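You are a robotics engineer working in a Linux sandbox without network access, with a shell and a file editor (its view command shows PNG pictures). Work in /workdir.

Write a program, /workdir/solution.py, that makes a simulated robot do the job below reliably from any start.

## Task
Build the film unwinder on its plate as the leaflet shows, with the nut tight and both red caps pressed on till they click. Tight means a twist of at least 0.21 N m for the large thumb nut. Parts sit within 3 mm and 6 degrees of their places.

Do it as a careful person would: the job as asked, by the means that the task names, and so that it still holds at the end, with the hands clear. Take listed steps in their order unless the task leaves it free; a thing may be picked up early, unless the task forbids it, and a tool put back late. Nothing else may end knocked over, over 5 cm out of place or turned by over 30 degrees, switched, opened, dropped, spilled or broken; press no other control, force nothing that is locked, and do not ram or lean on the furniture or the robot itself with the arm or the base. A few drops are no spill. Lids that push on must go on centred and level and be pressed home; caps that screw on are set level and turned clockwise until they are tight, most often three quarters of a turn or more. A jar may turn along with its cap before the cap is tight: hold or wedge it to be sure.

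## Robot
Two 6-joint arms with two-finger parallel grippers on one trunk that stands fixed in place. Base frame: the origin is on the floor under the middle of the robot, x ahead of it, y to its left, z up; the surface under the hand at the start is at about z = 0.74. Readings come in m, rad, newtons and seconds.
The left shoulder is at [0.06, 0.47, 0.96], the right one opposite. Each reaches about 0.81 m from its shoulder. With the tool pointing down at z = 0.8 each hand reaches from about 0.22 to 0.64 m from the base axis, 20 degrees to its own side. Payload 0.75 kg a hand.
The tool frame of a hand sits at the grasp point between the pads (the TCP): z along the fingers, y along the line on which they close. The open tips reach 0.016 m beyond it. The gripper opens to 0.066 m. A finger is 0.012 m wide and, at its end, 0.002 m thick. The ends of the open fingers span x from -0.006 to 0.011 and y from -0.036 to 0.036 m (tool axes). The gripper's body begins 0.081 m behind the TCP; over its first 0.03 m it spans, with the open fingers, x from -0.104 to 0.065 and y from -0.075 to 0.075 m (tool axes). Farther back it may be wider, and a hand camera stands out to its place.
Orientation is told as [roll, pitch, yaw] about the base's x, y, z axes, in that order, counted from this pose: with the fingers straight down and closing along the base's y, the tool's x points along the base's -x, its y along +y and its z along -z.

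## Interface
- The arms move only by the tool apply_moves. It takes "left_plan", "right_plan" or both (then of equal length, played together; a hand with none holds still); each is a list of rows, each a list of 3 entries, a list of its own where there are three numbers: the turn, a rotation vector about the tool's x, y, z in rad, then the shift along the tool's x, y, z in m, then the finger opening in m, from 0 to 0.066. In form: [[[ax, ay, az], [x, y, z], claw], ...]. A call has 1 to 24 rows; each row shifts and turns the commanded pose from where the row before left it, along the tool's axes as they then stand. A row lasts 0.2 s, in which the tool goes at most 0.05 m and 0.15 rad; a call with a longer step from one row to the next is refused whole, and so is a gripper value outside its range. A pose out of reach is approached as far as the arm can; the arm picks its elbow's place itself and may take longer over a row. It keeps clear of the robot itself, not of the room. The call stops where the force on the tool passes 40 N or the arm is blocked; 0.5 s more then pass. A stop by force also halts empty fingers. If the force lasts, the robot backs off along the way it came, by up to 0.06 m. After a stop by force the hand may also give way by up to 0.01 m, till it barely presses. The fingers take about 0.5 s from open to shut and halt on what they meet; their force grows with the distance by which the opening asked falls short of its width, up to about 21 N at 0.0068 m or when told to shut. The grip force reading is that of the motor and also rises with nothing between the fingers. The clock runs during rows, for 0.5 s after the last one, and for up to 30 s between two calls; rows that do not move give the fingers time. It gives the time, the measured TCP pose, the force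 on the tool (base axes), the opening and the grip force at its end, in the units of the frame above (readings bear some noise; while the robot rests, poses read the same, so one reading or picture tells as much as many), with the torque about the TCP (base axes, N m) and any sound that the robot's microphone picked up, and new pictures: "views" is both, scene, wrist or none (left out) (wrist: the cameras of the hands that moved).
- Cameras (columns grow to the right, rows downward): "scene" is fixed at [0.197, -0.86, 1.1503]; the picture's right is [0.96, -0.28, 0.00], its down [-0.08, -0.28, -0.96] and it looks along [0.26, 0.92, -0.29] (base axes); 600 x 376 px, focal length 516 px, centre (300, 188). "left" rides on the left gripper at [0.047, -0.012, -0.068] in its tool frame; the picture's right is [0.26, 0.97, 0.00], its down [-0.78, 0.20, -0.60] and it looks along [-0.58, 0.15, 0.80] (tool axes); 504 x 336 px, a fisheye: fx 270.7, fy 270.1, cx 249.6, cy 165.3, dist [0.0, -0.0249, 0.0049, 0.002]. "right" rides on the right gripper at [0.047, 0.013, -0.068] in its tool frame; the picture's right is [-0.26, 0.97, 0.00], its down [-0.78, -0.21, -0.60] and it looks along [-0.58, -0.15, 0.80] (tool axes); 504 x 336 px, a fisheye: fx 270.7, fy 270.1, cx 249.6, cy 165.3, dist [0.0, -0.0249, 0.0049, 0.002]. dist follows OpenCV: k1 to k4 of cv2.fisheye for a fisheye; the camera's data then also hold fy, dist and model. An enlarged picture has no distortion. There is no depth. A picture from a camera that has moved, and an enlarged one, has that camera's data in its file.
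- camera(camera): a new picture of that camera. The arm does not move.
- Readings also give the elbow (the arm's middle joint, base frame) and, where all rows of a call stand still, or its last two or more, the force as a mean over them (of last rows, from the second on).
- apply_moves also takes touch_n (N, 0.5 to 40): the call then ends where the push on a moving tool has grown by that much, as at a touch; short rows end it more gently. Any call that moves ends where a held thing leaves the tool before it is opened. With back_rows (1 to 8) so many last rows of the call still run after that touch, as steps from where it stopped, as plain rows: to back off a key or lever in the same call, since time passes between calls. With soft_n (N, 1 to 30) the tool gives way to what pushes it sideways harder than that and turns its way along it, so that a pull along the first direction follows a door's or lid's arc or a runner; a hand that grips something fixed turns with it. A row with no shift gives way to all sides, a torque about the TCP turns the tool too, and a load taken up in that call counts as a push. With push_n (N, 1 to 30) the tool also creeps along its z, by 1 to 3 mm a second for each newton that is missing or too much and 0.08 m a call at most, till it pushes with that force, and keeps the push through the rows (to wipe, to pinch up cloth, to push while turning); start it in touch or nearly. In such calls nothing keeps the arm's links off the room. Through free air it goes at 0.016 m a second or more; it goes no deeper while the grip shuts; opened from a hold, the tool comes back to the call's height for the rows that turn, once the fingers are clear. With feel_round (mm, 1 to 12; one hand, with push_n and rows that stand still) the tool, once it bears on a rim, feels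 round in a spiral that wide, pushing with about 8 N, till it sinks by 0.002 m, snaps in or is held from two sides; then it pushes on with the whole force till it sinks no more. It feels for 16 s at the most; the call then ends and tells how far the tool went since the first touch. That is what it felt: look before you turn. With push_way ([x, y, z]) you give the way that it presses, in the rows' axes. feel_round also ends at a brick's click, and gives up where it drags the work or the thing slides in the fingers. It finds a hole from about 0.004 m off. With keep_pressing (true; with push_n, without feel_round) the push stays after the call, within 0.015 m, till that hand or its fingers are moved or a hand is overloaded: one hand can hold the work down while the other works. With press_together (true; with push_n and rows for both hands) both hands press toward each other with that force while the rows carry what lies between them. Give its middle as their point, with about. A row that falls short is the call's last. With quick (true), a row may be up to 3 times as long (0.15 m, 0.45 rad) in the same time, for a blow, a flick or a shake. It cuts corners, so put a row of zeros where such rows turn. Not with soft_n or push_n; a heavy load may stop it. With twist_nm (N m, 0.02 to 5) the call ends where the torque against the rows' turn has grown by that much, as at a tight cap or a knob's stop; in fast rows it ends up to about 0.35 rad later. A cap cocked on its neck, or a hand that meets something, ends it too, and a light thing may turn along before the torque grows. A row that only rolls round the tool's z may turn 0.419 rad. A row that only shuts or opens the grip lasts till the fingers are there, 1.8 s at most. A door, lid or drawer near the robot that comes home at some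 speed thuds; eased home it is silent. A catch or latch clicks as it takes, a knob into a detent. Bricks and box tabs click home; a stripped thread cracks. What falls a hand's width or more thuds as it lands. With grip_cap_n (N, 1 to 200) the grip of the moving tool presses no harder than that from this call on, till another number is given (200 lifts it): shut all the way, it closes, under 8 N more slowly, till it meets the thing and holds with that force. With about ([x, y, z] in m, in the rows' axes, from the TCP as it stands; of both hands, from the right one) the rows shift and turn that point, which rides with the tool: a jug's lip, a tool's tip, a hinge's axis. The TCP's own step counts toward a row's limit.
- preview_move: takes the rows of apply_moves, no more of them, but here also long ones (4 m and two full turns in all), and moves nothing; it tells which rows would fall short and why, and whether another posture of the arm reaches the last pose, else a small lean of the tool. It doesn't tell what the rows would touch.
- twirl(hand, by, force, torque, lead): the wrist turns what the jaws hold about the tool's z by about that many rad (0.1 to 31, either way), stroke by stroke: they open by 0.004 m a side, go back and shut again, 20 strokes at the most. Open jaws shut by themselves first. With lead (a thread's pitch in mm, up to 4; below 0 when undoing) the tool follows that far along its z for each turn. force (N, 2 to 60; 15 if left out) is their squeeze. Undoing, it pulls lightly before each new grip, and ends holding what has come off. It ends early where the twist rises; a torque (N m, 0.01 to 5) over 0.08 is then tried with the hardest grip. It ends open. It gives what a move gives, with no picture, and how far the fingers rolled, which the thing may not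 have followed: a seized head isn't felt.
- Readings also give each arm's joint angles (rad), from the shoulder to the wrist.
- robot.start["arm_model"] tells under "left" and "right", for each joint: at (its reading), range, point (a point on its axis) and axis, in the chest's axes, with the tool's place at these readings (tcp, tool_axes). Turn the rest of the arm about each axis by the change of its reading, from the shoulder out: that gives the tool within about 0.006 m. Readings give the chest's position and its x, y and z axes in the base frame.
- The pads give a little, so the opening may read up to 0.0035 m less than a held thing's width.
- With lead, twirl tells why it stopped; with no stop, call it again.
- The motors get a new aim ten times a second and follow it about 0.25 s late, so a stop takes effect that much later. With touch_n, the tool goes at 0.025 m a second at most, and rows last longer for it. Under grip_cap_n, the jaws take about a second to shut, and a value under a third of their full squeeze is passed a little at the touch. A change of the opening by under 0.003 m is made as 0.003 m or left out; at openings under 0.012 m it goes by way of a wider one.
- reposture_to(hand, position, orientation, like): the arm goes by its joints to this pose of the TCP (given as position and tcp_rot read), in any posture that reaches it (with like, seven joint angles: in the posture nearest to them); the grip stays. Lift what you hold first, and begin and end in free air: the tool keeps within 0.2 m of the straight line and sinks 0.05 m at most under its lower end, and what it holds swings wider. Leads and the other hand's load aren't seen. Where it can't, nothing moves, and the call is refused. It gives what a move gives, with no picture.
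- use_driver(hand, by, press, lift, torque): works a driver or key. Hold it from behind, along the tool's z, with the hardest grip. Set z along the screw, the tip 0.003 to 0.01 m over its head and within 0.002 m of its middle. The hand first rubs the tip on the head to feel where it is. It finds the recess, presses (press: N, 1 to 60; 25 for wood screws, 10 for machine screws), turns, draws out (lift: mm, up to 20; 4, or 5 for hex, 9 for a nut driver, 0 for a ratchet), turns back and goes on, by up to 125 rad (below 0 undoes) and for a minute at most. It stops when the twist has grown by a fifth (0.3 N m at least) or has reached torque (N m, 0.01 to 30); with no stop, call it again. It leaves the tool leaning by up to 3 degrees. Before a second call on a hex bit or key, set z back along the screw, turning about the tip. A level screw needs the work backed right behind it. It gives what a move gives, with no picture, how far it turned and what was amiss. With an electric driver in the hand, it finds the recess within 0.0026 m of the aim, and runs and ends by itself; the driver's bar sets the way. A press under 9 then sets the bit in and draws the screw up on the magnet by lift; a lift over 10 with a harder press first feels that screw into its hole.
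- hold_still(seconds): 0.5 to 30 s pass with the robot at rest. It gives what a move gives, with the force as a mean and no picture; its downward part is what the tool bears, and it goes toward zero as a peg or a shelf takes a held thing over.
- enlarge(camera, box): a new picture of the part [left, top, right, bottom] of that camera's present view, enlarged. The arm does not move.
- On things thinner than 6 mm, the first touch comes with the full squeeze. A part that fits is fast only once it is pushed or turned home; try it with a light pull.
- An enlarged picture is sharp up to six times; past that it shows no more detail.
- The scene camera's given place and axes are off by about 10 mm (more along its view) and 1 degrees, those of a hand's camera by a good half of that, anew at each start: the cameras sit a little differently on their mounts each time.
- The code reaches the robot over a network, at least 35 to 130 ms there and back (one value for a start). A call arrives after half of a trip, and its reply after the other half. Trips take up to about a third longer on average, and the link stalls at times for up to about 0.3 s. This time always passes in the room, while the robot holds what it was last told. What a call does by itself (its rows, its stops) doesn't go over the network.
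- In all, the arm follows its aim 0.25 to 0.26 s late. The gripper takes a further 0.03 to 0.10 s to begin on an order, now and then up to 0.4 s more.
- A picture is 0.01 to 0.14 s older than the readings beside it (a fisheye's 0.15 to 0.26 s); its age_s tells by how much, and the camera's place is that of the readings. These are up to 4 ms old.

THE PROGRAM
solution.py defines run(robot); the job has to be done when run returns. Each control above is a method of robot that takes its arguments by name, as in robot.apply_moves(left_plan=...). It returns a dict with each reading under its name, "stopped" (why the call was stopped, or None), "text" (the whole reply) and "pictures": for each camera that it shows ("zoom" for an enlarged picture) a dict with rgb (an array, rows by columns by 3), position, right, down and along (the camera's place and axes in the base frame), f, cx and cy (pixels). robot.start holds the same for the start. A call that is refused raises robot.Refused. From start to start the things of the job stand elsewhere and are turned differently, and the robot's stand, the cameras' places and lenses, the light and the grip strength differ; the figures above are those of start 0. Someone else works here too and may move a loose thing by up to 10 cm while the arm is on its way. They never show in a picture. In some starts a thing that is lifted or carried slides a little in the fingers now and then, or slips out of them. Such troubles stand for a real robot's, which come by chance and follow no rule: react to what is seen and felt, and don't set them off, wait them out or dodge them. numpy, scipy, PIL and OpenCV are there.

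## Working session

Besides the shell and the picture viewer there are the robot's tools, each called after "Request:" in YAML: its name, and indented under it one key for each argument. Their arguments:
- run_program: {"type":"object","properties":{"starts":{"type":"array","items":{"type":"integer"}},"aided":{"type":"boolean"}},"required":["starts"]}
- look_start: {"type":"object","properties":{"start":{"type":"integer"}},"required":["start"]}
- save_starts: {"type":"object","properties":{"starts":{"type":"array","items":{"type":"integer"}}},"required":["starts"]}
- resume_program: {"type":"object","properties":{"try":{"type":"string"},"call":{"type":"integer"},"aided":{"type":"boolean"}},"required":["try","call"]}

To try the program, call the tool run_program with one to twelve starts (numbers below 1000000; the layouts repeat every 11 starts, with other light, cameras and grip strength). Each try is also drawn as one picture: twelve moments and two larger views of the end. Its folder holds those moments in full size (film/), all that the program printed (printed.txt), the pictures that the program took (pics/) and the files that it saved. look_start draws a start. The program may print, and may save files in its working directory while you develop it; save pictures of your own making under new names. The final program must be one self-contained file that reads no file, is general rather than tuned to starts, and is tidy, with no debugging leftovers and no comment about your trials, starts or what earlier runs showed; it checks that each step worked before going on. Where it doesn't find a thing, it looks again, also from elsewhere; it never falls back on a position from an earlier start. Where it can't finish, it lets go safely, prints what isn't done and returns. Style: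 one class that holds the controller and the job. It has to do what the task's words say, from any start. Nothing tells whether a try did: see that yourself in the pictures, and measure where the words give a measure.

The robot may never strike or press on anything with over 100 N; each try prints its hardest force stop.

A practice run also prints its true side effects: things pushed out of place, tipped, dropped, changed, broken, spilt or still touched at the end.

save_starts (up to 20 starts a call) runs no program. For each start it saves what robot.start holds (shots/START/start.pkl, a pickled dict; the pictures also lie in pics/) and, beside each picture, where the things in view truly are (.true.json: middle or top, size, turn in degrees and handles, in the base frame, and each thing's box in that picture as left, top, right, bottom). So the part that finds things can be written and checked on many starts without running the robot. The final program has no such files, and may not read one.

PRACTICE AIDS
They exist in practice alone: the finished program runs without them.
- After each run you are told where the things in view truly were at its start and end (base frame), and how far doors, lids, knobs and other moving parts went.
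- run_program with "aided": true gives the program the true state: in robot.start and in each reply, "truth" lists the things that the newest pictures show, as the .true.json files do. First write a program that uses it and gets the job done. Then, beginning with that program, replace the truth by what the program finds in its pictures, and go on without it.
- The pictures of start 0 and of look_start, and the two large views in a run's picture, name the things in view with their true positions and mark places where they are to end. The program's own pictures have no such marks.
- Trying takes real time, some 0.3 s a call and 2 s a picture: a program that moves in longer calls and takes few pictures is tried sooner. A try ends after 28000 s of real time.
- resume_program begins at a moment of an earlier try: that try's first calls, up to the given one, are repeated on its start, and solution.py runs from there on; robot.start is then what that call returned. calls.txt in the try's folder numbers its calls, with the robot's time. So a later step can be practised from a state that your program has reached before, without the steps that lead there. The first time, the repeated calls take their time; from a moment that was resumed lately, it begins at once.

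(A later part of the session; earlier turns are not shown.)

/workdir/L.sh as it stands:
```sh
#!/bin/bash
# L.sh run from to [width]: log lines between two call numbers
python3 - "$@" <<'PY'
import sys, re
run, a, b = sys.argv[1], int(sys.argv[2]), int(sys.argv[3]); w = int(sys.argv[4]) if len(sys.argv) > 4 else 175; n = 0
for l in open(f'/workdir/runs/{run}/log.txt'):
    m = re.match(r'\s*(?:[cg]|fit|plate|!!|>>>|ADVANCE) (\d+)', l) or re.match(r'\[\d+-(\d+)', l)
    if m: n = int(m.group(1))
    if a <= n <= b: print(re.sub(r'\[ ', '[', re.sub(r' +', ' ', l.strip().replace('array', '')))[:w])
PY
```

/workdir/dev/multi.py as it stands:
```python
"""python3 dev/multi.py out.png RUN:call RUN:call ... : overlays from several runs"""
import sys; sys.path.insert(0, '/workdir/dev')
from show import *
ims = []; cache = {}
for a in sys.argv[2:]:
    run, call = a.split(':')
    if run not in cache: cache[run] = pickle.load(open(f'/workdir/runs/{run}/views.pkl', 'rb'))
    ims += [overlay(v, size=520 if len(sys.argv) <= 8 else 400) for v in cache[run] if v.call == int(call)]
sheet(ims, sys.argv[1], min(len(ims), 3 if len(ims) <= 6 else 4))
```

Request:
run_program:
  starts: [101,202,303,404,505,606,707,808,909,1010,1111,1212]

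```text
start 101: the program ran to its end; ended at 831 s after 707 calls; force stops 0; side effects: none; picture: runs/029_start101/film.png
truly, at the start (base frame, m): brake washer middle [0.302, -0.053, 0.744], turned 84.0 degrees; roll hub middle [0.318, -0.261, 0.756], turned -88.0 degrees; guard film roll middle [0.334, 0.071, 0.755], turned -61.0 degrees; clamp disc middle [0.507, 0.069, 0.747], turned -151.0 degrees; black guide roller middle [0.345, -0.154, 0.762], turned -97.0 degrees; white guide roller middle [0.369, -0.096, 0.762], turned -70.0 degrees; large thumb nut middle [0.514, -0.272, 0.747], turned 14.0 degrees; red end cap middle [0.617, -0.184, 0.747], turned 154.0 degrees; red end cap middle [0.587, -0.117, 0.747], turned 85.0 degrees; yellow lead middle [0.326, 0.179, 0.743]; yellow plug middle [0.451, 0.157, 0.746], turned 90.0 degrees; yellow plug middle [0.451, 0.201, 0.746], turned 90.0 degrees; blue lead middle [0.326, 0.267, 0.743]; blue plug middle [0.451, 0.245, 0.746], turned 90.0 degrees; blue plug middle [0.451, 0.289, 0.746], turned 90.0 degrees; red tape gun middle [0.409, -0.421, 0.769], turned 10.0 degrees
truly, at the end (base frame, m): brake washer middle [0.48, -0.07, 0.752], turned 66.0 degrees; roll hub middle [0.48, -0.07, 0.772], turned 126.0 degrees; guard film roll middle [0.481, -0.07, 0.774], turned -87.0 degrees; clamp disc middle [0.48, -0.07, 0.796], turned 147.0 degrees; black guide roller middle [0.447, -0.167, 0.77], turned -114.0 degrees; white guide roller middle [0.513, -0.167, 0.77], turned -87.0 degrees; large thumb nut middle [0.48, -0.07, 0.81], turned 24.0 degrees; red end cap middle [0.447, -0.167, 0.801], turned -180.0 degrees; red end cap middle [0.513, -0.167, 0.801], turned 83.0 degrees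; red lead middle [0.326, 0.355, 0.743]; blue lead middle [0.326, 0.267, 0.743]; red tape gun middle [0.409, -0.421, 0.769], turned 10.0 degrees; yellow lead middle [0.326, 0.179, 0.743]; red plug middle [0.451, 0.333, 0.746], turned 90.0 degrees; red plug middle [0.451, 0.377, 0.746], turned 90.0 degrees; blue plug middle [0.451, 0.289, 0.746], turned 90.0 degrees
truly, parts that move: brown carton left bottom flap turns from 90 (shut) to 0 (open) degrees: 0 at the start, 0 to 0 on the way, 0 at the end; brown carton left wall turns from 90 (shut) to 0 (open) degrees: 2 at the start, 2 to 2 on the way, 2 at the end; brown carton front bottom flap turns from 90 (shut) to 0 (open) degrees: 0 at the start, 0 to 0 on the way, 0 at the end; brown carton left top flap turns from 90 (shut) to 0 (open) degrees: 0 at the start, 0 to 0 on the way, 0 at the end
112 Mishap: the roll hub is not where it was seen.
704 The film unwinder is built.

start 202: the program ran to its end; ended at 739 s after 672 calls; force stops 0; side effects: none; picture: runs/029_start202/film.png
truly, at the start (base frame, m): brake washer middle [0.214, -0.134, 0.744], turned -169.0 degrees; roll hub middle [0.311, -0.288, 0.756], turned -145.0 degrees; guard film roll middle [0.315, 0.017, 0.755], turned -127.0 degrees; clamp disc middle [0.318, -0.136, 0.747], turned -34.0 degrees; black guide roller middle [0.594, -0.138, 0.762], turned 55.0 degrees; white guide roller middle [0.431, -0.008, 0.762], turned -2.0 degrees; large thumb nut middle [0.601, -0.224, 0.747], turned -117.0 degrees; red end cap middle [0.556, -0.323, 0.747], turned -91.0 degrees; red end cap middle [0.595, -0.346, 0.747], turned 45.0 degrees; yellow lead middle [0.326, 0.129, 0.743]; red tape gun middle [0.409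, -0.471, 0.769], turned 10.0 degrees; yellow plug middle [0.451, 0.107, 0.746], turned 90.0 degrees; yellow plug middle [0.451, 0.151, 0.746], turned 90.0 degrees; blue lead middle [0.326, 0.217, 0.743]; blue plug middle [0.451, 0.195, 0.746], turned 90.0 degrees; blue plug middle [0.451, 0.239, 0.746], turned 90.0 degrees
truly, at the end (base frame, m): brake washer middle [0.48, -0.12, 0.752], turned -75.0 degrees; roll hub middle [0.48, -0.12, 0.772], turned -136.0 degrees; guard film roll middle [0.481, -0.119, 0.774], turned -154.0 degrees; clamp disc middle [0.48, -0.119, 0.796], turned -42.0 degrees; black guide roller middle [0.448, -0.217, 0.77], turned 12.0 degrees; white guide roller middle [0.513, -0.217, 0.77], turned -20.0 degrees; large thumb nut middle [0.48, -0.12, 0.81], turned -109.0 degrees; red end cap middle [0.447, -0.217, 0.801], turned -41.0 degrees; red end cap middle [0.513, -0.217, 0.801], turned 90.0 degrees; red lead middle [0.326, 0.305, 0.743]; blue lead middle [0.326, 0.217, 0.743]; red tape gun middle [0.409, -0.471, 0.769], turned 10.0 degrees; white plug middle [0.451, 0.371, 0.746], turned 90.0 degrees; red plug middle [0.451, 0.327, 0.746], turned 90.0 degrees; red plug middle [0.451, 0.283, 0.746], turned 90.0 degrees; blue plug middle [0.451, 0.239, 0.746], turned 90.0 degrees
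669 The film unwinder is built.

start 303: the program ran to its end; ended at 790 s after 666 calls; force stops 0; side effects: none; picture: runs/029_start303/film.png
truly, at the start (base frame, m): brake washer middle [0.445, -0.154, 0.744], turned -165.0 degrees; roll hub middle [0.335, -0.287, 0.756], turned 96.0 degrees; guard film roll middle [0.314, 0.02, 0.755], turned -119.0 degrees; clamp disc middle [0.333, -0.137, 0.747], turned 108.0 degrees; black guide roller middle [0.562, 0.002, 0.762], turned 99.0 degrees; white guide roller middle [0.442, -0.335, 0.762], turned 60.0 degrees; large thumb nut middle [0.649, -0.236, 0.747], turned 131.0 degrees; red end cap middle [0.434, -0.232, 0.747], turned -77.0 degrees; red end cap middle [0.62, -0.18, 0.747], turned 100.0 degrees; yellow lead middle [0.376, 0.129, 0.743]; blue lead middle [0.376, 0.217, 0.743]; yellow plug middle [0.501, 0.107, 0.746], turned 90.0 degrees; yellow plug middle [0.501, 0.151, 0.746], turned 90.0 degrees; blue plug middle [0.501, 0.195, 0.746], turned 90.0 degrees; red tape gun middle [0.459, -0.471, 0.769], turned 10.0 degrees; blue plug middle [0.501, 0.239, 0.746], turned 90.0 degrees
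truly, at the end (base frame, m): brake washer middle [0.53, -0.119, 0.752], turned -139.0 degrees; roll hub middle [0.53, -0.119, 0.772], turned 96.0 degrees; guard film roll middle [0.53, -0.119, 0.774], turned -158.0 degrees; clamp disc middle [0.531, -0.12, 0.796], turned 91.0 degrees; black guide roller middle [0.498, -0.217, 0.77], turned 11.0 degrees; white guide roller middle [0.563, -0.216, 0.77], turned 69.0 degrees; large thumb nut middle [0.53, -0.12, 0.81], turned 141.0 degrees; red end cap middle [0.563, -0.217, 0.801], turned -86.0 degrees; red end cap middle [0.497, -0.217, 0.801], turned 108.0 degrees; red lead middle [0.376, 0.305, 0.743]; blue lead middle [0.376, 0.217, 0.743]; red tape gun middle [0.459, -0.471, 0.769], turned 10.0 degrees; white plug middle [0.501, 0.371, 0.746], turned 90.0 degrees; red plug middle [0.501, 0.327, 0.746], turned 90.0 degrees; red plug middle [0.501, 0.283, 0.746], turned 90.0 degrees; yellow lead middle [0.376, 0.129, 0.743]
truly, parts that move: brown carton left bottom flap turns from 90 (shut) to 0 (open) degrees: 0 at the start, 0 to 0 on the way, 0 at the end; brown carton left wall turns from 90 (shut) to 0 (open) degrees: 2 at the start, 2 to 2 on the way, 2 at the end; brown carton left top flap turns from 90 (shut) to 0 (open) degrees: 0 at the start, 0 to 0 on the way, 0 at the end
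663 The film unwinder is built.

start 404: the program ran to its end; ended at 809 s after 686 calls; force stops 0; side effects: none; picture: runs/029_start404/film.png
truly, at the start (base frame, m): brake washer middle [0.44, -0.259, 0.744], turned -57.0 degrees; roll hub middle [0.333, -0.249, 0.756], turned 10.0 degrees; guard film roll middle [0.315, 0.035, 0.755], turned -89.0 degrees; clamp disc middle [0.279, -0.119, 0.747], turned -4.0 degrees; black guide roller middle [0.578, -0.254, 0.762], turned -31.0 degrees; white guide roller middle [0.52, 0.03, 0.762], turned -19.0 degrees; large thumb nut middle [0.614, -0.179, 0.747], turned 96.0 degrees; red end cap middle [0.603, 0.061, 0.747], turned -168.0 degrees; red end cap middle [0.597, -0.089, 0.747], turned 30.0 degrees; yellow lead middle [0.326, 0.179, 0.743]; yellow plug middle [0.451, 0.157, 0.746], turned 90.0 degrees; yellow plug middle [0.451, 0.201, 0.746], turned 90.0 degrees; red tape gun middle [0.409, -0.421, 0.769], turned 10.0 degrees; blue plug middle [0.451, 0.245, 0.746], turned 90.0 degrees; blue lead middle [0.326, 0.267, 0.743]; blue plug middle [0.451, 0.289, 0.746], turned 90.0 degrees
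truly, at the end (base frame, m): brake washer middle [0.48, -0.07, 0.752], turned -39.0 degrees; roll hub middle [0.481, -0.07, 0.772], turned 19.0 degrees; guard film roll middle [0.481, -0.071, 0.774], turned -97.0 degrees; clamp disc middle [0.48, -0.07, 0.796], turned -21.0 degrees; black guide roller middle [0.447, -0.167, 0.77], turned -22.0 degrees; white guide roller middle [0.514, -0.167, 0.77], turned -79.0 degrees; large thumb nut middle [0.48, -0.07, 0.81], turned 128.0 degrees; red end cap middle [0.447, -0.167, 0.801], turned 132.0 degrees; red end cap middle [0.513, -0.167, 0.801], turned -5.0 degrees; red lead middle [0.326, 0.355, 0.743]; blue lead middle [0.326, 0.267, 0.743]; red tape gun middle [0.409, -0.421, 0.769], turned 10.0 degrees; yellow lead middle [0.326, 0.179, 0.743]; red plug middle [0.451, 0.333, 0.746], turned 90.0 degrees; red plug middle [0.451, 0.377, 0.746], turned 90.0 degrees; blue plug middle [0.451, 0.289, 0.746], turned 90.0 degrees
truly, parts that move: brown carton left bottom flap turns from 90 (shut) to 0 (open) degrees: 0 at the start, 0 to 0 on the way, 0 at the end; brown carton left wall turns from 90 (shut) to 0 (open) degrees: 2 at the start, 2 to 2 on the way, 2 at the end; brown carton front bottom flap turns from 90 (shut) to 0 (open) degrees: 0 at the start, 0 to 0 on the way, 0 at the end
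683 The film unwinder is built.

start 505: the program ran to its end; ended at 759 s after 686 calls; force stops 0; side effects: none; picture: runs/029_start505/film.png
truly, at the start (base frame, m): brake washer middle [0.648, -0.139, 0.744], turned 5.0 degrees; roll hub middle [0.372, -0.259, 0.756], turned -97.0 degrees; guard film roll middle [0.306, 0.059, 0.755], turned 111.0 degrees; clamp disc middle [0.41, -0.114, 0.747], turned -60.0 degrees; black guide roller middle [0.505, -0.245, 0.762], turned -79.0 degrees; white guide roller middle [0.272, -0.209, 0.762], turned -142.0 degrees; large thumb nut middle [0.469, 0.017, 0.747], turned -141.0 degrees; red end cap middle [0.421, 0.08, 0.747], turned 132.0 degrees; red end cap middle [0.319, -0.09, 0.747], turned -132.0 degrees; yellow lead middle [0.376, 0.179, 0.743]; blue lead middle [0.376, 0.267, 0.743]; yellow plug middle [0.501, 0.157, 0.746], turned 90.0 degrees; yellow plug middle [0.501, 0.201, 0.746], turned 90.0 degrees; blue plug middle [0.501, 0.245, 0.746], turned 90.0 degrees; red tape gun middle [0.459, -0.421, 0.769], turned 10.0 degrees; red lead middle [0.376, 0.355, 0.743]
truly, at the end (base frame, m): roll hub middle [0.529, -0.07, 0.772], turned -11.0 degrees; guard film roll middle [0.528, -0.071, 0.774], turned 79.0 degrees; clamp disc middle [0.531, -0.07, 0.796], turned -60.0 degrees; black guide roller middle [0.496, -0.167, 0.77], turned -71.0 degrees; white guide roller middle [0.563, -0.167, 0.77], turned -159.0 degrees; large thumb nut middle [0.53, -0.07, 0.81], turned -125.0 degrees; red end cap middle [0.497, -0.167, 0.801], turned 63.0 degrees; red end cap middle [0.563, -0.167, 0.801], turned -152.0 degrees; red lead middle [0.376, 0.355, 0.743]; blue lead middle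 [0.376, 0.267, 0.743]; red tape gun middle [0.459, -0.421, 0.769], turned 10.0 degrees; yellow lead middle [0.376, 0.179, 0.743]; red plug middle [0.501, 0.377, 0.746], turned 90.0 degrees; brown carton left bottom flap middle [0.33, -0.585, 0.748], turned to 0.0 degrees (shut 90.0, open 0.0); white plug middle [0.501, 0.421, 0.746], turned 90.0 degrees; blue plug middle [0.501, 0.289, 0.746], turned 90.0 degrees
truly, parts that move: brown carton left bottom flap turns from 90 (shut) to 0 (open) degrees: 0 at the start, 0 to 0 on the way, 0 at the end; brown carton left wall turns from 90 (shut) to 0 (open) degrees: 2 at the start, 2 to 2 on the way, 2 at the end; brown carton left top flap turns from 90 (shut) to 0 (open) degrees: 0 at the start, 0 to 0 on the way, 0 at the end
683 The film unwinder is built.

start 606: the program ran to its end; ended at 846 s after 745 calls; force stops 0; side effects: none; picture: runs/029_start606/film.png
truly, at the start (base frame, m): brake washer middle [0.605, 0.219, 0.744], turned 96.0 degrees; roll hub middle [0.314, -0.094, 0.756], turned -85.0 degrees; guard film roll middle [0.386, 0.209, 0.755], turned 17.0 degrees; clamp disc middle [0.326, 0.041, 0.747], turned 85.0 degrees; black guide roller middle [0.515, -0.081, 0.762], turned -125.0 degrees; white guide roller middle [0.587, -0.134, 0.762], turned 42.0 degrees; large thumb nut middle [0.412, 0.06, 0.747], turned -45.0 degrees; red end cap middle [0.63, 0.087, 0.747], turned -104.0 degrees; red end cap middle [0.441, -0.051, 0.747], turned -60.0 degrees; yellow lead middle [0.376, 0.329, 0.743]; red tape gun middle [0.459, -0.271, 0.769], turned 10.0 degrees; yellow plug middle [0.501, 0.307, 0.746], turned 90.0 degrees; yellow plug middle [0.501, 0.351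, 0.746], turned 90.0 degrees; blue lead middle [0.376, 0.417, 0.743]; blue plug middle [0.501, 0.395, 0.746], turned 90.0 degrees; blue plug middle [0.501, 0.439, 0.746], turned 90.0 degrees
truly, at the end (base frame, m): brake washer middle [0.53, 0.08, 0.752], turned 35.0 degrees; roll hub middle [0.531, 0.08, 0.772], turned -58.0 degrees; guard film roll middle [0.531, 0.081, 0.774], turned -27.0 degrees; clamp disc middle [0.53, 0.08, 0.796], turned 102.0 degrees; black guide roller middle [0.497, -0.017, 0.77], turned -124.0 degrees; white guide roller middle [0.564, -0.017, 0.77], turned 111.0 degrees; large thumb nut middle [0.53, 0.08, 0.81], turned -53.0 degrees; red end cap middle [0.497, -0.017, 0.801], turned -27.0 degrees; red end cap middle [0.563, -0.017, 0.801], turned -8.0 degrees; brown carton left bottom flap middle [0.33, -0.435, 0.748], turned to 0.0 degrees (shut 90.0, open 0.0); yellow lead middle [0.376, 0.329, 0.743]; brown carton front bottom flap middle [0.326, -0.465, 0.742], turned to 0.0 degrees (shut 90.0, open 0.0); blue lead middle [0.376, 0.417, 0.743]; brown carton left wall middle [0.405, -0.435, 0.748], turned to 2.0 degrees (shut 90.0, open 0.0); red tape gun middle [0.459, -0.271, 0.769], turned 10.0 degrees; red lead middle [0.376, 0.505, 0.743]
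truly, parts that move: brown carton left bottom flap turns from 90 (shut) to 0 (open) degrees: 0 at the start, 0 to 0 on the way, 0 at the end; brown carton left wall turns from 90 (shut) to 0 (open) degrees: 2 at the start, 2 to 2 on the way, 2 at the end; brown carton left top flap turns from 90 (shut) to 0 (open) degrees: 0 at the start, 0 to 0 on the way, 0 at the end; brown carton front bottom flap turns from 90 (shut) to 0 (open) degrees: 0 at the start, 0 to 0 on the way, 0 at the end; brown carton back bottom flap turns from 90 (shut) to 0 (open) degrees: 0 at the start, 0 to 0 on the way, 0 at the end
671 Mishap: the left arm stopped: out of reach.
742 The film unwinder is built.

start 707: the program ran to its end; ended at 941 s after 804 calls; force stops 0; side effects: none; picture: runs/029_start707/film.png
truly, at the start (base frame, m): brake washer middle [0.608, -0.058, 0.744], turned 115.0 degrees; roll hub middle [0.324, -0.2, 0.756], turned -88.0 degrees; guard film roll middle [0.321, 0.085, 0.755], turned -180.0 degrees; clamp disc middle [0.291, -0.048, 0.747], turned 150.0 degrees; black guide roller middle [0.466, -0.212, 0.762], turned -1.0 degrees; white guide roller middle [0.605, -0.289, 0.762], turned 0.0 degrees; large thumb nut middle [0.592, -0.167, 0.747], turned -163.0 degrees; red end cap middle [0.551, 0.15, 0.747], turned 108.0 degrees; red end cap middle [0.507, 0.142, 0.747], turned 76.0 degrees; yellow lead middle [0.326, 0.229, 0.743]; yellow plug middle [0.451, 0.207, 0.746], turned 90.0 degrees; yellow plug middle [0.451, 0.251, 0.746], turned 90.0 degrees; blue lead middle [0.326, 0.317, 0.743]; blue plug middle [0.451, 0.295, 0.746], turned 90.0 degrees; blue plug middle [0.451, 0.339, 0.746], turned 90.0 degrees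; red lead middle [0.326, 0.405, 0.743]
truly, at the end (base frame, m): roll hub middle [0.481, -0.02, 0.772], turned -154.0 degrees; guard film roll middle [0.48, -0.02, 0.774], turned 161.0 degrees; clamp disc middle [0.48, -0.021, 0.796], turned 169.0 degrees; black guide roller middle [0.447, -0.117, 0.77], turned 8.0 degrees; white guide roller middle [0.513, -0.116, 0.77], turned 69.0 degrees; large thumb nut middle [0.48, -0.02, 0.81], turned -167.0 degrees; red end cap middle [0.447, -0.117, 0.801], turned 21.0 degrees; red end cap middle [0.513, -0.117, 0.801], turned -10.0 degrees; blue lead middle [0.326, 0.317, 0.743]; red lead middle [0.326, 0.405, 0.743]; red tape gun middle [0.409, -0.371, 0.769], turned 10.0 degrees; yellow lead middle [0.326, 0.229, 0.743]; brown carton left bottom flap middle [0.28, -0.535, 0.748], turned to 0.0 degrees (shut 90.0, open 0.0); blue plug middle [0.451, 0.339, 0.746], turned 90.0 degrees; red plug middle [0.451, 0.383, 0.746], turned 90.0 degrees; blue plug middle [0.451, 0.295, 0.746], turned 90.0 degrees
truly, parts that move: brown carton left bottom flap turns from 90 (shut) to 0 (open) degrees: 0 at the start, 0 to 0 on the way, 0 at the end; brown carton left wall turns from 90 (shut) to 0 (open) degrees: 2 at the start, 2 to 2 on the way, 2 at the end; brown carton front bottom flap turns from 90 (shut) to 0 (open) degrees: 0 at the start, 0 to 0 on the way, 0 at the end; brown carton left top flap turns from 90 (shut) to 0 (open) degrees: 0 at the start, 0 to 0 on the way, 0 at the end; brown carton front top flap turns from 90 (shut) to 0 (open) degrees: 0 at the start, 0 to 0 on the way, 0 at the end
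228 Mishap: the clamp disc is not where it was seen.
801 The film unwinder is built.

start 808: the program ran to its end; ended at 792 s after 709 calls; force stops 0; side effects: none; picture: runs/029_start808/film.png
truly, at the start (base frame, m): brake washer middle [0.537, 0.033, 0.744], turned -77.0 degrees; roll hub middle [0.281, -0.255, 0.756], turned 80.0 degrees; guard film roll middle [0.323, 0.079, 0.755], turned -94.0 degrees; clamp disc middle [0.278, -0.118, 0.747], turned -156.0 degrees; black guide roller middle [0.321, -0.008, 0.762], turned 78.0 degrees; white guide roller middle [0.484, -0.299, 0.762], turned 29.0 degrees; large thumb nut middle [0.583, -0.062, 0.747], turned -56.0 degrees; red end cap middle [0.394, -0.083, 0.747], turned 139.0 degrees; red end cap middle [0.409, -0.269, 0.747], turned -51.0 degrees; yellow plug middle [0.451, 0.157, 0.746], turned 90.0 degrees; yellow plug middle [0.451, 0.201, 0.746], turned 90.0 degrees; yellow lead middle [0.326, 0.179, 0.743]; blue plug middle [0.451, 0.245, 0.746], turned 90.0 degrees; blue lead middle [0.326, 0.267, 0.743]; blue plug middle [0.451, 0.289, 0.746], turned 90.0 degrees; red plug middle [0.451, 0.333, 0.746], turned 90.0 degrees
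truly, at the end (base frame, m): roll hub middle [0.48, -0.07, 0.772], turned 80.0 degrees; guard film roll middle [0.48, -0.069, 0.774], turned -104.0 degrees; clamp disc middle [0.479, -0.07, 0.796], turned 175.0 degrees; black guide roller middle [0.447, -0.167, 0.77], turned 52.0 degrees; white guide roller middle [0.514, -0.167, 0.77], turned 81.0 degrees; large thumb nut middle [0.48, -0.07, 0.81], turned -38.0 degrees; red end cap middle [0.513, -0.167, 0.801], turned 57.0 degrees; red end cap middle [0.447, -0.167, 0.801], turned -49.0 degrees; red lead middle [0.326, 0.355, 0.743]; blue lead middle [0.326, 0.267, 0.743]; red tape gun middle [0.409, -0.421, 0.769], turned 10.0 degrees; yellow lead middle [0.326, 0.179, 0.743]; red plug middle [0.451, 0.333, 0.746], turned 90.0 degrees; red plug middle [0.451, 0.377, 0.746], turned 90.0 degrees; blue plug middle [0.451, 0.289, 0.746], turned 90.0 degrees; white plug middle [0.451, 0.421, 0.746], turned 90.0 degrees
truly, parts that move: brown carton left bottom flap turns from 90 (shut) to 0 (open) degrees: 0 at the start, 0 to 0 on the way, 0 at the end; brown carton left wall turns from 90 (shut) to 0 (open) degrees: 2 at the start, 2 to 2 on the way, 2 at the end; brown carton left top flap turns from 90 (shut) to 0 (open) degrees: 0 at the start, 0 to 0 on the way, 0 at the end
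588 Mishap: the red cap sits badly in the fingers.
706 The film unwinder is built.

start 909: the program ran to its end; ended at 812 s after 728 calls; force stops 0; side effects: none; picture: runs/029_start909/film.png
truly, at the start (base frame, m): brake washer middle [0.555, 0.226, 0.744], turned 171.0 degrees; roll hub middle [0.322, -0.11, 0.756], turned 178.0 degrees; guard film roll middle [0.339, 0.222, 0.755], turned -103.0 degrees; clamp disc middle [0.365, 0.028, 0.747], turned -82.0 degrees; black guide roller middle [0.464, 0.167, 0.762], turned -61.0 degrees; white guide roller middle [0.563, -0.122, 0.762], turned 123.0 degrees; large thumb nut middle [0.624, 0.106, 0.747], turned -106.0 degrees; red end cap middle [0.404, -0.065, 0.747], turned -33.0 degrees; red end cap middle [0.479, -0.116, 0.747], turned -99.0 degrees; yellow lead middle [0.376, 0.329, 0.743]; yellow plug middle [0.501, 0.307, 0.746], turned 90.0 degrees; yellow plug middle [0.501, 0.351, 0.746], turned 90.0 degrees; blue plug middle [0.501, 0.395, 0.746], turned 90.0 degrees; blue lead middle [0.376, 0.417, 0.743]; blue plug middle [0.501, 0.439, 0.746], turned 90.0 degrees; red tape gun middle [0.459, -0.271, 0.769], turned 10.0 degrees
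truly, at the end (base frame, m): brake washer middle [0.531, 0.08, 0.752], turned 145.0 degrees; roll hub middle [0.53, 0.08, 0.772], turned -155.0 degrees; guard film roll middle [0.53, 0.08, 0.774], turned -50.0 degrees; clamp disc middle [0.53, 0.08, 0.796], turned -81.0 degrees; black guide roller middle [0.497, -0.017, 0.77], turned -129.0 degrees; white guide roller middle [0.563, -0.016, 0.77], turned 174.0 degrees; large thumb nut middle [0.53, 0.08, 0.81], turned -57.0 degrees; red end cap middle [0.563, -0.017, 0.801], turned 18.0 degrees; red end cap middle [0.497, -0.017, 0.801], turned -48.0 degrees; brown carton left bottom flap middle [0.33, -0.435, 0.748], turned to 0.0 degrees (shut 90.0, open 0.0); yellow lead middle [0.376, 0.329, 0.743]; brown carton front bottom flap middle [0.326, -0.465, 0.742], turned to 0.0 degrees (shut 90.0, open 0.0); blue lead middle [0.376, 0.417, 0.743]; brown carton left wall middle [0.405, -0.435, 0.748], turned to 2.0 degrees (shut 90.0, open 0.0); red lead middle [0.376, 0.505, 0.743]; red tape gun middle [0.459, -0.271, 0.769], turned 10.0 degrees
truly, parts that move: brown carton left bottom flap turns from 90 (shut) to 0 (open) degrees: 0 at the start, 0 to 0 on the way, 0 at the end; brown carton left wall turns from 90 (shut) to 0 (open) degrees: 2 at the start, 2 to 2 on the way, 2 at the end; brown carton front bottom flap turns from 90 (shut) to 0 (open) degrees: 0 at the start, 0 to 0 on the way, 0 at the end; brown carton left top flap turns from 90 (shut) to 0 (open) degrees: 0 at the start, 0 to 0 on the way, 0 at the end; brown carton front top flap turns from 90 (shut) to 0 (open) degrees: 0 at the start, 0 to 0 on the way, 0 at the end; brown carton back bottom flap turns from 90 (shut) to 0 (open) degrees: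 0 at the start, 0 to 0 on the way, 0 at the end
227 Mishap: the clamp disc is not where it was seen.
725 The film unwinder is built.

start 1010: the program ran to its end; ended at 911 s after 763 calls; force stops 0; side effects: none; picture: runs/029_start1010/film.png
truly, at the start (base frame, m): brake washer middle [0.424, 0.032, 0.744], turned -34.0 degrees; roll hub middle [0.324, -0.214, 0.756], turned -90.0 degrees; guard film roll middle [0.327, 0.106, 0.755], turned -92.0 degrees; clamp disc middle [0.361, -0.072, 0.747], turned 7.0 degrees; black guide roller middle [0.486, 0.09, 0.762], turned 97.0 degrees; white guide roller middle [0.473, -0.221, 0.762], turned 107.0 degrees; large thumb nut middle [0.52, 0.16, 0.747], turned 76.0 degrees; red end cap middle [0.437, 0.128, 0.747], turned 168.0 degrees; red end cap middle [0.554, -0.215, 0.747], turned 167.0 degrees; yellow lead middle [0.376, 0.229, 0.743]; blue lead middle [0.376, 0.317, 0.743]; yellow plug middle [0.501, 0.207, 0.746], turned 90.0 degrees; yellow plug middle [0.501, 0.251, 0.746], turned 90.0 degrees; blue plug middle [0.501, 0.295, 0.746], turned 90.0 degrees; red lead middle [0.376, 0.405, 0.743]; blue plug middle [0.501, 0.339, 0.746], turned 90.0 degrees
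truly, at the end (base frame, m): brake washer middle [0.53, -0.02, 0.752], turned -43.0 degrees; roll hub middle [0.53, -0.02, 0.772], turned -14.0 degrees; guard film roll middle [0.531, -0.019, 0.774], turned -112.0 degrees; clamp disc middle [0.53, -0.019, 0.796], turned -63.0 degrees; black guide roller middle [0.497, -0.117, 0.77], turned 18.0 degrees; white guide roller middle [0.563, -0.117, 0.77], turned 140.0 degrees; large thumb nut middle [0.53, -0.02, 0.81], turned -12.0 degrees; red end cap middle [0.563, -0.117, 0.801], turned -167.0 degrees; red end cap middle [0.497, -0.117, 0.801], turned 169.0 degrees; blue lead middle [0.376, 0.317, 0.743]; red lead middle [0.376, 0.405, 0.743]; yellow lead middle [0.376, 0.229, 0.743]; brown carton left bottom flap middle [0.33, -0.535, 0.748], turned to 0.0 degrees (shut 90.0, open 0.0); red tape gun middle [0.459, -0.371, 0.769], turned 10.0 degrees; brown carton front bottom flap middle [0.326, -0.565, 0.742], turned to 0.0 degrees (shut 90.0, open 0.0); brown carton left wall middle [0.405, -0.535, 0.748], turned to 2.0 degrees (shut 90.0, open 0.0)
truly, parts that move: brown carton left bottom flap turns from 90 (shut) to 0 (open) degrees: 0 at the start, 0 to 0 on the way, 0 at the end; brown carton front bottom flap turns from 90 (shut) to 0 (open) degrees: 0 at the start, 0 to 0 on the way, 0 at the end; brown carton left wall turns from 90 (shut) to 0 (open) degrees: 2 at the start, 2 to 2 on the way, 2 at the end; brown carton left top flap turns from 90 (shut) to 0 (open) degrees: 0 at the start, 0 to 0 on the way, 0 at the end
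760 The film unwinder is built.

start 1111: the program ran to its end; ended at 848 s after 742 calls; force stops 0; side effects: none; picture: runs/029_start1111/film.png
truly, at the start (base frame, m): brake washer middle [0.625, -0.157, 0.744], turned 161.0 degrees; roll hub middle [0.28, -0.224, 0.756], turned -105.0 degrees; guard film roll middle [0.322, 0.089, 0.755], turned -88.0 degrees; clamp disc middle [0.248, -0.064, 0.747], turned -46.0 degrees; black guide roller middle [0.474, -0.236, 0.762], turned -136.0 degrees; white guide roller middle [0.625, -0.224, 0.762], turned -103.0 degrees; large thumb nut middle [0.367, -0.096, 0.747], turned 87.0 degrees; red end cap middle [0.524, -0.284, 0.747], turned -118.0 degrees; red end cap middle [0.606, -0.048, 0.747], turned -148.0 degrees; yellow lead middle [0.326, 0.179, 0.743]; yellow plug middle [0.451, 0.157, 0.746], turned 90.0 degrees; yellow plug middle [0.451, 0.201, 0.746], turned 90.0 degrees; blue lead middle [0.326, 0.267, 0.743]; blue plug middle [0.451, 0.245, 0.746], turned 90.0 degrees; red tape gun middle [0.409, -0.421, 0.769], turned 10.0 degrees; blue plug middle [0.451, 0.289, 0.746], turned 90.0 degrees
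truly, at the end (base frame, m): roll hub middle [0.48, -0.07, 0.772], turned -115.0 degrees; guard film roll middle [0.481, -0.069, 0.774], turned -96.0 degrees; clamp disc middle [0.48, -0.07, 0.796], turned -63.0 degrees; black guide roller middle [0.446, -0.167, 0.77], turned -128.0 degrees; white guide roller middle [0.513, -0.166, 0.77], turned -96.0 degrees; large thumb nut middle [0.48, -0.07, 0.81], turned 171.0 degrees; red end cap middle [0.513, -0.167, 0.801], turned -101.0 degrees; red end cap middle [0.447, -0.167, 0.801], turned 126.0 degrees; red lead middle [0.326, 0.355, 0.743]; blue lead middle [0.326, 0.267, 0.743]; red tape gun middle [0.409, -0.421, 0.769], turned 10.0 degrees; yellow lead middle [0.326, 0.179, 0.743]; red plug middle [0.451, 0.333, 0.746], turned 90.0 degrees; red plug middle [0.451, 0.377, 0.746], turned 90.0 degrees; blue plug middle [0.451, 0.289, 0.746], turned 90.0 degrees; white plug middle [0.451, 0.421, 0.746], turned 90.0 degrees
truly, parts that move: brown carton left bottom flap turns from 90 (shut) to 0 (open) degrees: 0 at the start, 0 to 0 on the way, 0 at the end; brown carton left top flap turns from 90 (shut) to 0 (open) degrees: 0 at the start, 0 to 0 on the way, 0 at the end
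305 Mishap: the thumb nut is not seen on its post.
739 The film unwinder is built.

start 1212: the program ran to its end; ended at 823 s after 706 calls; force stops 0; side effects: none; picture: runs/029_start1212/film.png
truly, at the start (base frame, m): brake washer middle [0.302, -0.053, 0.744], turned 84.0 degrees; roll hub middle [0.318, -0.261, 0.756], turned -88.0 degrees; guard film roll middle [0.334, 0.071, 0.755], turned -61.0 degrees; clamp disc middle [0.507, 0.069, 0.747], turned -151.0 degrees; black guide roller middle [0.345, -0.154, 0.762], turned -97.0 degrees; white guide roller middle [0.369, -0.096, 0.762], turned -70.0 degrees; large thumb nut middle [0.514, -0.272, 0.747], turned 14.0 degrees; red end cap middle [0.617, -0.184, 0.747], turned 154.0 degrees; red end cap middle [0.587, -0.117, 0.747], turned 85.0 degrees; yellow lead middle [0.326, 0.179, 0.743]; yellow plug middle [0.451, 0.157, 0.746], turned 90.0 degrees; yellow plug middle [0.451, 0.201, 0.746], turned 90.0 degrees; blue lead middle [0.326, 0.267, 0.743]; blue plug middle [0.451, 0.245, 0.746], turned 90.0 degrees; red tape gun middle [0.409, -0.421, 0.769], turned 10.0 degrees; blue plug middle [0.451, 0.289, 0.746], turned 90.0 degrees
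truly, at the end (base frame, m): brake washer middle [0.48, -0.069, 0.752], turned -50.0 degrees; roll hub middle [0.481, -0.07, 0.772], turned -80.0 degrees; guard film roll middle [0.481, -0.071, 0.774], turned -80.0 degrees; clamp disc middle [0.481, -0.07, 0.796], turned 148.0 degrees; black guide roller middle [0.447, -0.167, 0.77], turned -114.0 degrees; white guide roller middle [0.513, -0.166, 0.77], turned -87.0 degrees; large thumb nut middle [0.48, -0.07, 0.81], turned 24.0 degrees; red end cap middle [0.447, -0.167, 0.801], turned -171.0 degrees; red end cap middle [0.513, -0.167, 0.801], turned 82.0 degrees; red lead middle [0.326, 0.355, 0.743]; blue lead middle [0.326, 0.267, 0.743]; red tape gun middle [0.409, -0.421, 0.769], turned 10.0 degrees; yellow lead middle [0.326, 0.179, 0.743]; red plug middle [0.451, 0.333, 0.746], turned 90.0 degrees; red plug middle [0.451, 0.377, 0.746], turned 90.0 degrees; blue plug middle [0.451, 0.289, 0.746], turned 90.0 degrees
truly, parts that move: brown carton left bottom flap turns from 90 (shut) to 0 (open) degrees: 0 at the start, 0 to 0 on the way, 0 at the end; brown carton left wall turns from 90 (shut) to 0 (open) degrees: 2 at the start, 2 to 2 on the way, 2 at the end
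57 Mishap: the brake washer is not where it was seen.
703 The film unwinder is built.
```

```bash
cd /workdir; ./L.sh 029_start606 645 680 210 | grep -v "^c \|fit \|^plate" | head -32; echo; ./L.sh 029_start808 578 600 170 | grep -v "^c \|^plate" | head -50
```

```text
!! 646 apply_moves {'heard': 'snap'} None
[643-647 t=743] press_cap
[647-648 t=744] let_go
g 649 r to [560.6 -24. 841.8] miss [0.5 -0.6 4.7 1. -5.5 -7.2] lead [-1.5 -45.4 7.6 -7.5 -6.6 8.3] q3 0.85 F [-1.3 -0.7 -5.6] edges [-39. 6.]
[649-651 t=747] inspect True ('red cap', ([33.1, -61.9, 46.3]))
ADVANCE 651 red cap
ADVANCE 651 red cap
[651-651 t=747] plan ('red cap', 'left', [0.9, 0.0, 8.61, -1.2, -0.0], None)
g 652 r to [560. -23.3 930. ] miss [-0.7 1. 2.1 1.7 0.1 6.8] lead [-1.3 -38.9 2.2 -2.7 -4.4 0.8] q3 0.67 F [-3. -3.2 -4.7] edges [-39. 6.]
g 653 r to [270. -350. 1000.] miss [-0.4 -1.8 -5.8 -25.1 32.3 -0. ] lead [-6.5 -11.5 7. -8.6 11.9 -3.7] q3 2.14 F [6.5 4.8 1.9] edges [-39. 6.]
g 654 l to [579.8 221.4 870. ] miss [0.2 3.2 3.2 6.8 1.3 5.2] lead [-4.2 5.2 -11.1 -13.4 5.6 10.3] q3 1.53 F [-10.3 1.2 2.6] edges [-40.5 12.1]
[654-656 t=757] measure
g 657 l to [628.2 92.2 799.3] miss [1.7 0. 6.4 -10. -12.4 1.4] lead [-0.5 1. 1.4 6.9 -4.4 -9.6] q3 0.94 F [-11.6 6.1 4.9] edges [-40.5 8.2]
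[657-657 t=760] settle True [1.9 -0.1 -1.5 -10. -12.4 1.4]
[657-659 t=761] measure
[659-661 t=762] settle True [0.7 -0.4 -1.4 -5.3 -3.7 1.8]
[661-668 t=768] lower True [0.4 -0.3 0.1 -0.9 -5.3 -6.7]
[668-668 t=768] settle True [0.4 -0.3 0.1 -0.9 -5.3 -6.7]
[668-669 t=769] grip width 17.1 force 28.7
g 670 l to [628.2 91.7 849.3] miss [1.4 -1.6 4.7 -2. -0.5 -1.7] lead [0.9 -39.2 -16.6 -16.2 12.3 20.5] q3 0.98 F [0.3 -0.4 -4.9] edges [-40. 1.5]
!! 671 apply_moves {'left hand out of reach, approached as far as the arm can': "row 6 (row 6: the arm can't take that pose from this posture; short by 0.012 m and 0.105 rad)"} None
>>> 671 Mishap: the left arm stopped: out of reach.
g 673 l to [381.3 15.8 849.3] miss [0.6 -2.2 5. -5.4 -0.6 4.5] lead [1.3 1.5 -26.9 -3.7 14.3 1.6] q3 1.06 F [-4.5 12.9 2. ] edges [-40. 1.5]
g 674 l to [381.3 15.8 780.3] miss [2. -3.5 5.8 -19.4 -4. 1.2] lead [-0.6 -6.4 -14.3 -6.2 -2.6 3.2] q3 1.02 F [-5.3 11.9 3.6] edges [-40. -1.3]
[674-675 t=780] settle True [-0.4 -0.8 -2.5 -3.1 -1.6 -1.3]
[675-677 t=781] gauge True

[577-579 t=670] settle True [0.1 0.7 2.4 1. -1.9 4.3]
[579-580 t=672] grip width 17.2 force 30.1
g 581 r to [398.3 -81.5 849.4] miss [-0. 1.5 -0.4 0.2 5. 1.4] lead [0.3 -39.2 -10.2 2.6 1.5 -6.6] q3 1.35 F [0. 0.7 -5.3] edges [-43.3 1.7]
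g 582 r to [517.3 -164.9 849.4] miss [2.9 -2.5 2.5 4. -4.7 -0.6] lead [-6.9 -2.1 -7.4 3.9 0.5 -13.5] q3 1.12 F [-12.4 -7.6 -0.1] edges [-43.3 0.4]
[582-584 t=676] settle True [-1.4 -0.1 -3. -1.5 2.7 -2.3]
fit 588 red cap share 0.40 n 51 moved [1. -0.2 -0.8 -42.3 25.2 -0.4] tilt [24. 40.2]
fit 588 red cap share 0.38 n 49 moved [1. -0.3 -0.7 -45.7 9.3 -0. ] tilt [8.1 43.6]
fit 588 red cap share 0.42 n 55 moved [0.7 -0.3 4.1 -30.6 29. -0.5] tilt [27.8 28.5]
fit 588 red cap share 0.23 n 29 moved [-0.4 -0.5 0.6 -26. -50.1 0. ] tilt [-51.3 23.9]
fit 588 red cap share 0.38 n 50 moved [1.3 0. -5.7 -44.1 17. -0.5] tilt [15.8 42. ]
fit 588 red cap share 0.36 n 43 moved [1. -0.5 -5.5 -105.2 79.2 0.7] tilt [77.8 102.8]
fit 588 red cap share 0.39 n 49 moved [5.1 2.5 -0.5 -54.9 32.2 -0.6] tilt [31. 52.7]
fit 588 red cap share 0.20 n 27 moved [0.4 -0.4 -1. -34.4 -48.7 -0.8] tilt [-49.8 32.3]
fit 588 red cap share 0.38 n 50 moved [-3.1 -3. -1.1 -41.2 16.3 -0.4] tilt [15.1 39.1]
fit 588 red cap share 0.13 n 15 moved [-0.4 0.5 -0.9 -5.8 26.6 0. ] tilt [25.4 3.7]
fit 588 red cap share 0.39 n 48 moved [1.1 0.4 -1.4 28. -7.7 0.1] tilt [155.6 82.1]
fit 588 red cap share 0.39 n 47 moved [1.1 0.1 -1.4 -20.5 2.5 -0. ] tilt [165.6 129.7]
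fit 588 red cap share 0.27 n 35 moved [0.3 -0.2 -0. -34. -1.7 -0.2] tilt [-167.3 -80.1]
fit 588 red cap share 0.28 n 36 moved [0.7 -0.9 -0.1 -77.7 -16.7 0.3] tilt [-182. -37.3]
fit 588 red cap share 0.42 n 55 moved [0.5 -0.6 8.1 -39.7 19.3 -0.6] tilt [18.1 37.6]
fit 588 red cap share 0.23 n 28 moved [1.5 1.2 -2.8 2.9 35.1 -0.1] tilt [33.8 -4.9]
[586-588 t=678] gauge False
>>> 588 Mishap: the red cap sits badly in the fingers.
g 589 r to [518.2 -165.3 849.4] miss [1.6 1.4 4.8 -0.6 -8.6 -0.6] lead [-1.5 -46.3 -9. -2.3 6. -3.1] q3 1.13 F [-0.5 0.3 -4.7] edges [-44.3 -0.6]
g 590 r to [290.8 -58.8 849.4] miss [-1.8 -0.9 -5.5 -0.3 9.1 2.7] lead [1.9 -37.9 11.5 3.2 -10.3 -6.3] q3 1.58 F [5.9 10. -3.2] edges [-42.1 -0.6]
g 591 r to [290.8 -58.8 780.4] miss [0.8 -2.3 -1.8 -2.4 -1.3 -2.6] lead [-1. -0.2 18.4 4.2 -16.2 -9.8] q3 1.62 F [0.5 1.1 4. ] edges [-42.1 -0.4]
[591-592 t=686] settle True [-1.8 0.8 -3.1 0.3 3.1 -6.1]
fit 594 red cap share 0.39 n 50 moved [1.1 0.2 -0.6 -41.6 -15.4 -0.1] tilt [-18.9 41.1]
fit 594 red cap share 0.39 n 49 moved [0.9 0.2 -0.9 -66.3 12.2 -0. ] tilt [8.7 65.8]
fit 594 red cap share 0.40 n 51 moved [0.9 -0.1 4.3 -41.1 -15.1 -0.2] tilt [-18.6 40.6]
fit 594 red cap share 0.19 n 24 moved [-0.5 0.4 1.4 73.3 -6.9 -0.4] tilt [-10.4 -73.7]
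fit 594 red cap share 0.40 n 51 moved [1.3 0.5 -5.7 -44.7 -15.1 -0.2] tilt [-18.6 44.2]
fit 594 red cap share 0.18 n 23 moved [-0.7 -1.2 -1.3 -38.3 40.4 -0.1] tilt [36.9 37.8]
fit 594 red cap share 0.39 n 50 moved [3.6 4.5 -0.3 -44.6 -17.3 -0.1] tilt [-20.8 44.1]
fit 594 red cap share 0.14 n 18 moved [-0.2 -0.8 0.7 -18.4 -48.5 0.1] tilt [-52. 17.9]
fit 594 red cap share 0.38 n 48 moved [-1.4 -4.2 -1. -42.9 -17.9 0. ] tilt [-21.4 42.4]
fit 594 red cap share 0.09 n 11 moved [-0.2 0.5 -1.6 -27.6 28.1 -0.2] tilt [24.6 27.2]
fit 594 red cap share 0.35 n 39 moved [0.5 0.1 -0.8 -65.5 3.8 0.7] tilt [98.5 236. ]
fit 594 red cap share 0.38 n 45 moved [0.9 0.5 -1.3 -26.8 -5.3 -0.1] tilt [89.8 198.3]
fit 594 red cap share 0.31 n 40 moved [0.6 -0.5 0.6 -22.6 -78.4 -1.5] tilt [-178.8 -150.7]
fit 594 red cap share 0.28 n 37 moved [0.8 -0.5 0.2 -46. -48.5 -0.5] tilt [-149.6 -127.8]
fit 594 red cap share 0.37 n 48 moved [0.7 -0.4 8.3 -41.4 -13.3 -0. ] tilt [-16.8 40.9]
fit 594 red cap share 0.17 n 22 moved [0.6 -0.7 1.5 -68.4 -49.2 -0.5] tilt [-52.7 67.9]
[592-594 t=687] gauge False
```

```bash
cd /workdir && ./L.sh 029_start1111 301 335 170 | grep -v "^c \|^plate" | head -50; python3 dev/multi.py v/a.png 029_start808:588 029_start1111:305
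```

```text
[292-301 t=295] start_nut
[301-302 t=296] let_go
g 303 r to [487.3 -72.6 872.9] miss [-0.3 -0.5 1.4 -1.8 -0.6 2.7] lead [3.3 -46.3 15.5 -0.3 -9.5 -6.7] q3 0.81 F [-0.8 -0.8 -5.1] edges [-44.2 5.6]
fit 305 thumb nut share 0.00 n 0 moved [0. 0. 0. 0. 0. 0.] tilt [0. 0.]
fit 305 thumb nut share 0.00 n 0 moved [0. 0. 0. 0. 0. 0.] tilt [0. 0.]
fit 305 thumb nut share 0.00 n 0 moved [0. 0. 0. 0. 0. 0.] tilt [0. 0.]
fit 305 thumb nut share 0.00 n 0 moved [0. 0. 0. 0. 0. 0.] tilt [0. 0.]
[303-305 t=299] inspect False ('thumb nut', None)
>>> 305 Mishap: the thumb nut is not seen on its post.
g 306 r to [487.4 -71.8 890. ] miss [-1. -1.3 1.2 -1.3 3.8 -2.4] lead [1.7 -50.1 20.9 1.3 -9.3 -6. ] q3 0.75 F [1.5 -0.5 -5.6] edges [-44.2 5.6]
[305-306 t=300] recover
ADVANCE 306 thumb nut
g 307 r to [484.9 -125.3 950. ] miss [-0.2 -1.5 -1.3 -6.2 3.5 4. ] lead [-3.5 -43.1 16.4 2.7 -6.1 -10.9] q3 0.79 F [6.4 5.4 -2.1] edges [-44.2 5.6]
fit 311 thumb nut share 0.00 n 0 moved [0. 0. 0. 0. 0. 0.] tilt [0. 0.]
fit 311 thumb nut share 0.00 n 0 moved [0. 0. 0. 0. 0. 0.] tilt [0. 0.]
fit 311 thumb nut share 0.00 n 0 moved [0. 0. 0. 0. 0. 0.] tilt [0. 0.]
fit 311 thumb nut share 0.00 n 0 moved [0. 0. 0. 0. 0. 0.] tilt [0. 0.]
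[309-311 t=304] inspect False ('thumb nut', None)
g 312 r to [340. -130. 1040.] miss [-0.7 0.6 -4.8 -12. 17.8 -5.5] lead [0.4 -29.4 16.5 4.9 -0.7 1.9] q3 1.27 F [7.3 8.4 1.3] edges [-44.2 5.6]
g 315 r to [480. -130. 1040.] miss [0.9 -0.9 0.6 -0.4 -11.1 3.8] lead [-4.1 -6.4 26.6 -2.2 -17.4 -10.2] q3 0.58 F [-11.6 -9. -7.6] edges [-44.2 5.6]
g 318 l to [340. 170. 1040.] miss [4.4 -1.3 -4.5 -0.1 3.3 -2.9] lead [1.5 20.4 -15.7 0.1 -1.2 0.3] q3 1.42 F [-6.7 7.8 -5.2] edges [-35.1 4.8]
g 321 l to [480. 170. 1040.] miss [0.5 -1.8 -3.3 10.3 4. 2.5] lead [-0.3 19.3 -19.6 -9.9 5.2 -1.1] q3 0.89 F [-12.4 8.4 -7.6] edges [-35.1 4.8]
[323-323 t=315] take_stock [('brake washer', [486, -74, 748]), ('roll hub', [485, -74, 756]), ('film roll', [485, -74, 759]), ('clamp disc', [485, -74, 789]), ('thumb nut
[306-323 t=315] search
ADVANCE 323 thumb nut
[323-323 t=315] plan ('thumb nut', 'left', [0.6, 0.0, 2.86, -0.3, -0.45], None)
g 324 r to [270. -350. 1000.] miss [1.5 -1.6 -4.7 -21.7 28.5 -1.4] lead [-7.6 -14.7 14. -2.2 2.1 -10.6] q3 2.15 F [5.5 4.5 1. ] edges [-44.2 5.6]
g 325 l to [461.4 45.7 870. ] miss [0.4 1.9 -6.2 6. 0.3 -4.8] lead [1.9 11.5 12. -17.9 -11.7 9.4] q3 1.42 F [1.6 -2.9 2.9] edges [-35.1 7.1]
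fit 327 thumb nut share 1.00 n 72 moved [-3.5 0.3 0.6 0.8 1.9 0. ] tilt [1.9 -0.8]
[325-327 t=323] measure
g 328 l to [529.2 24. 801.6] miss [0.8 0.8 -1.8 0.6 6.2 -0.9] lead [-7.1 11.5 3.9 2.9 -4. -8.5] q3 1.08 F [2.6 -3.8 3. ] edges [-35.1 8.7]
[328-329 t=326] settle True [0.3 -1.8 -1.6 -6.8 -1.6 -2.7]
fit 331 thumb nut share 1.00 n 72 moved [0.5 0.4 -0.6 0.6 1.1 0. ] tilt [1.1 -0.6]
[329-331 t=327] measure
[331-332 t=328] settle True [0.1 -0.6 -2. -4.2 -6.4 2.9]
```

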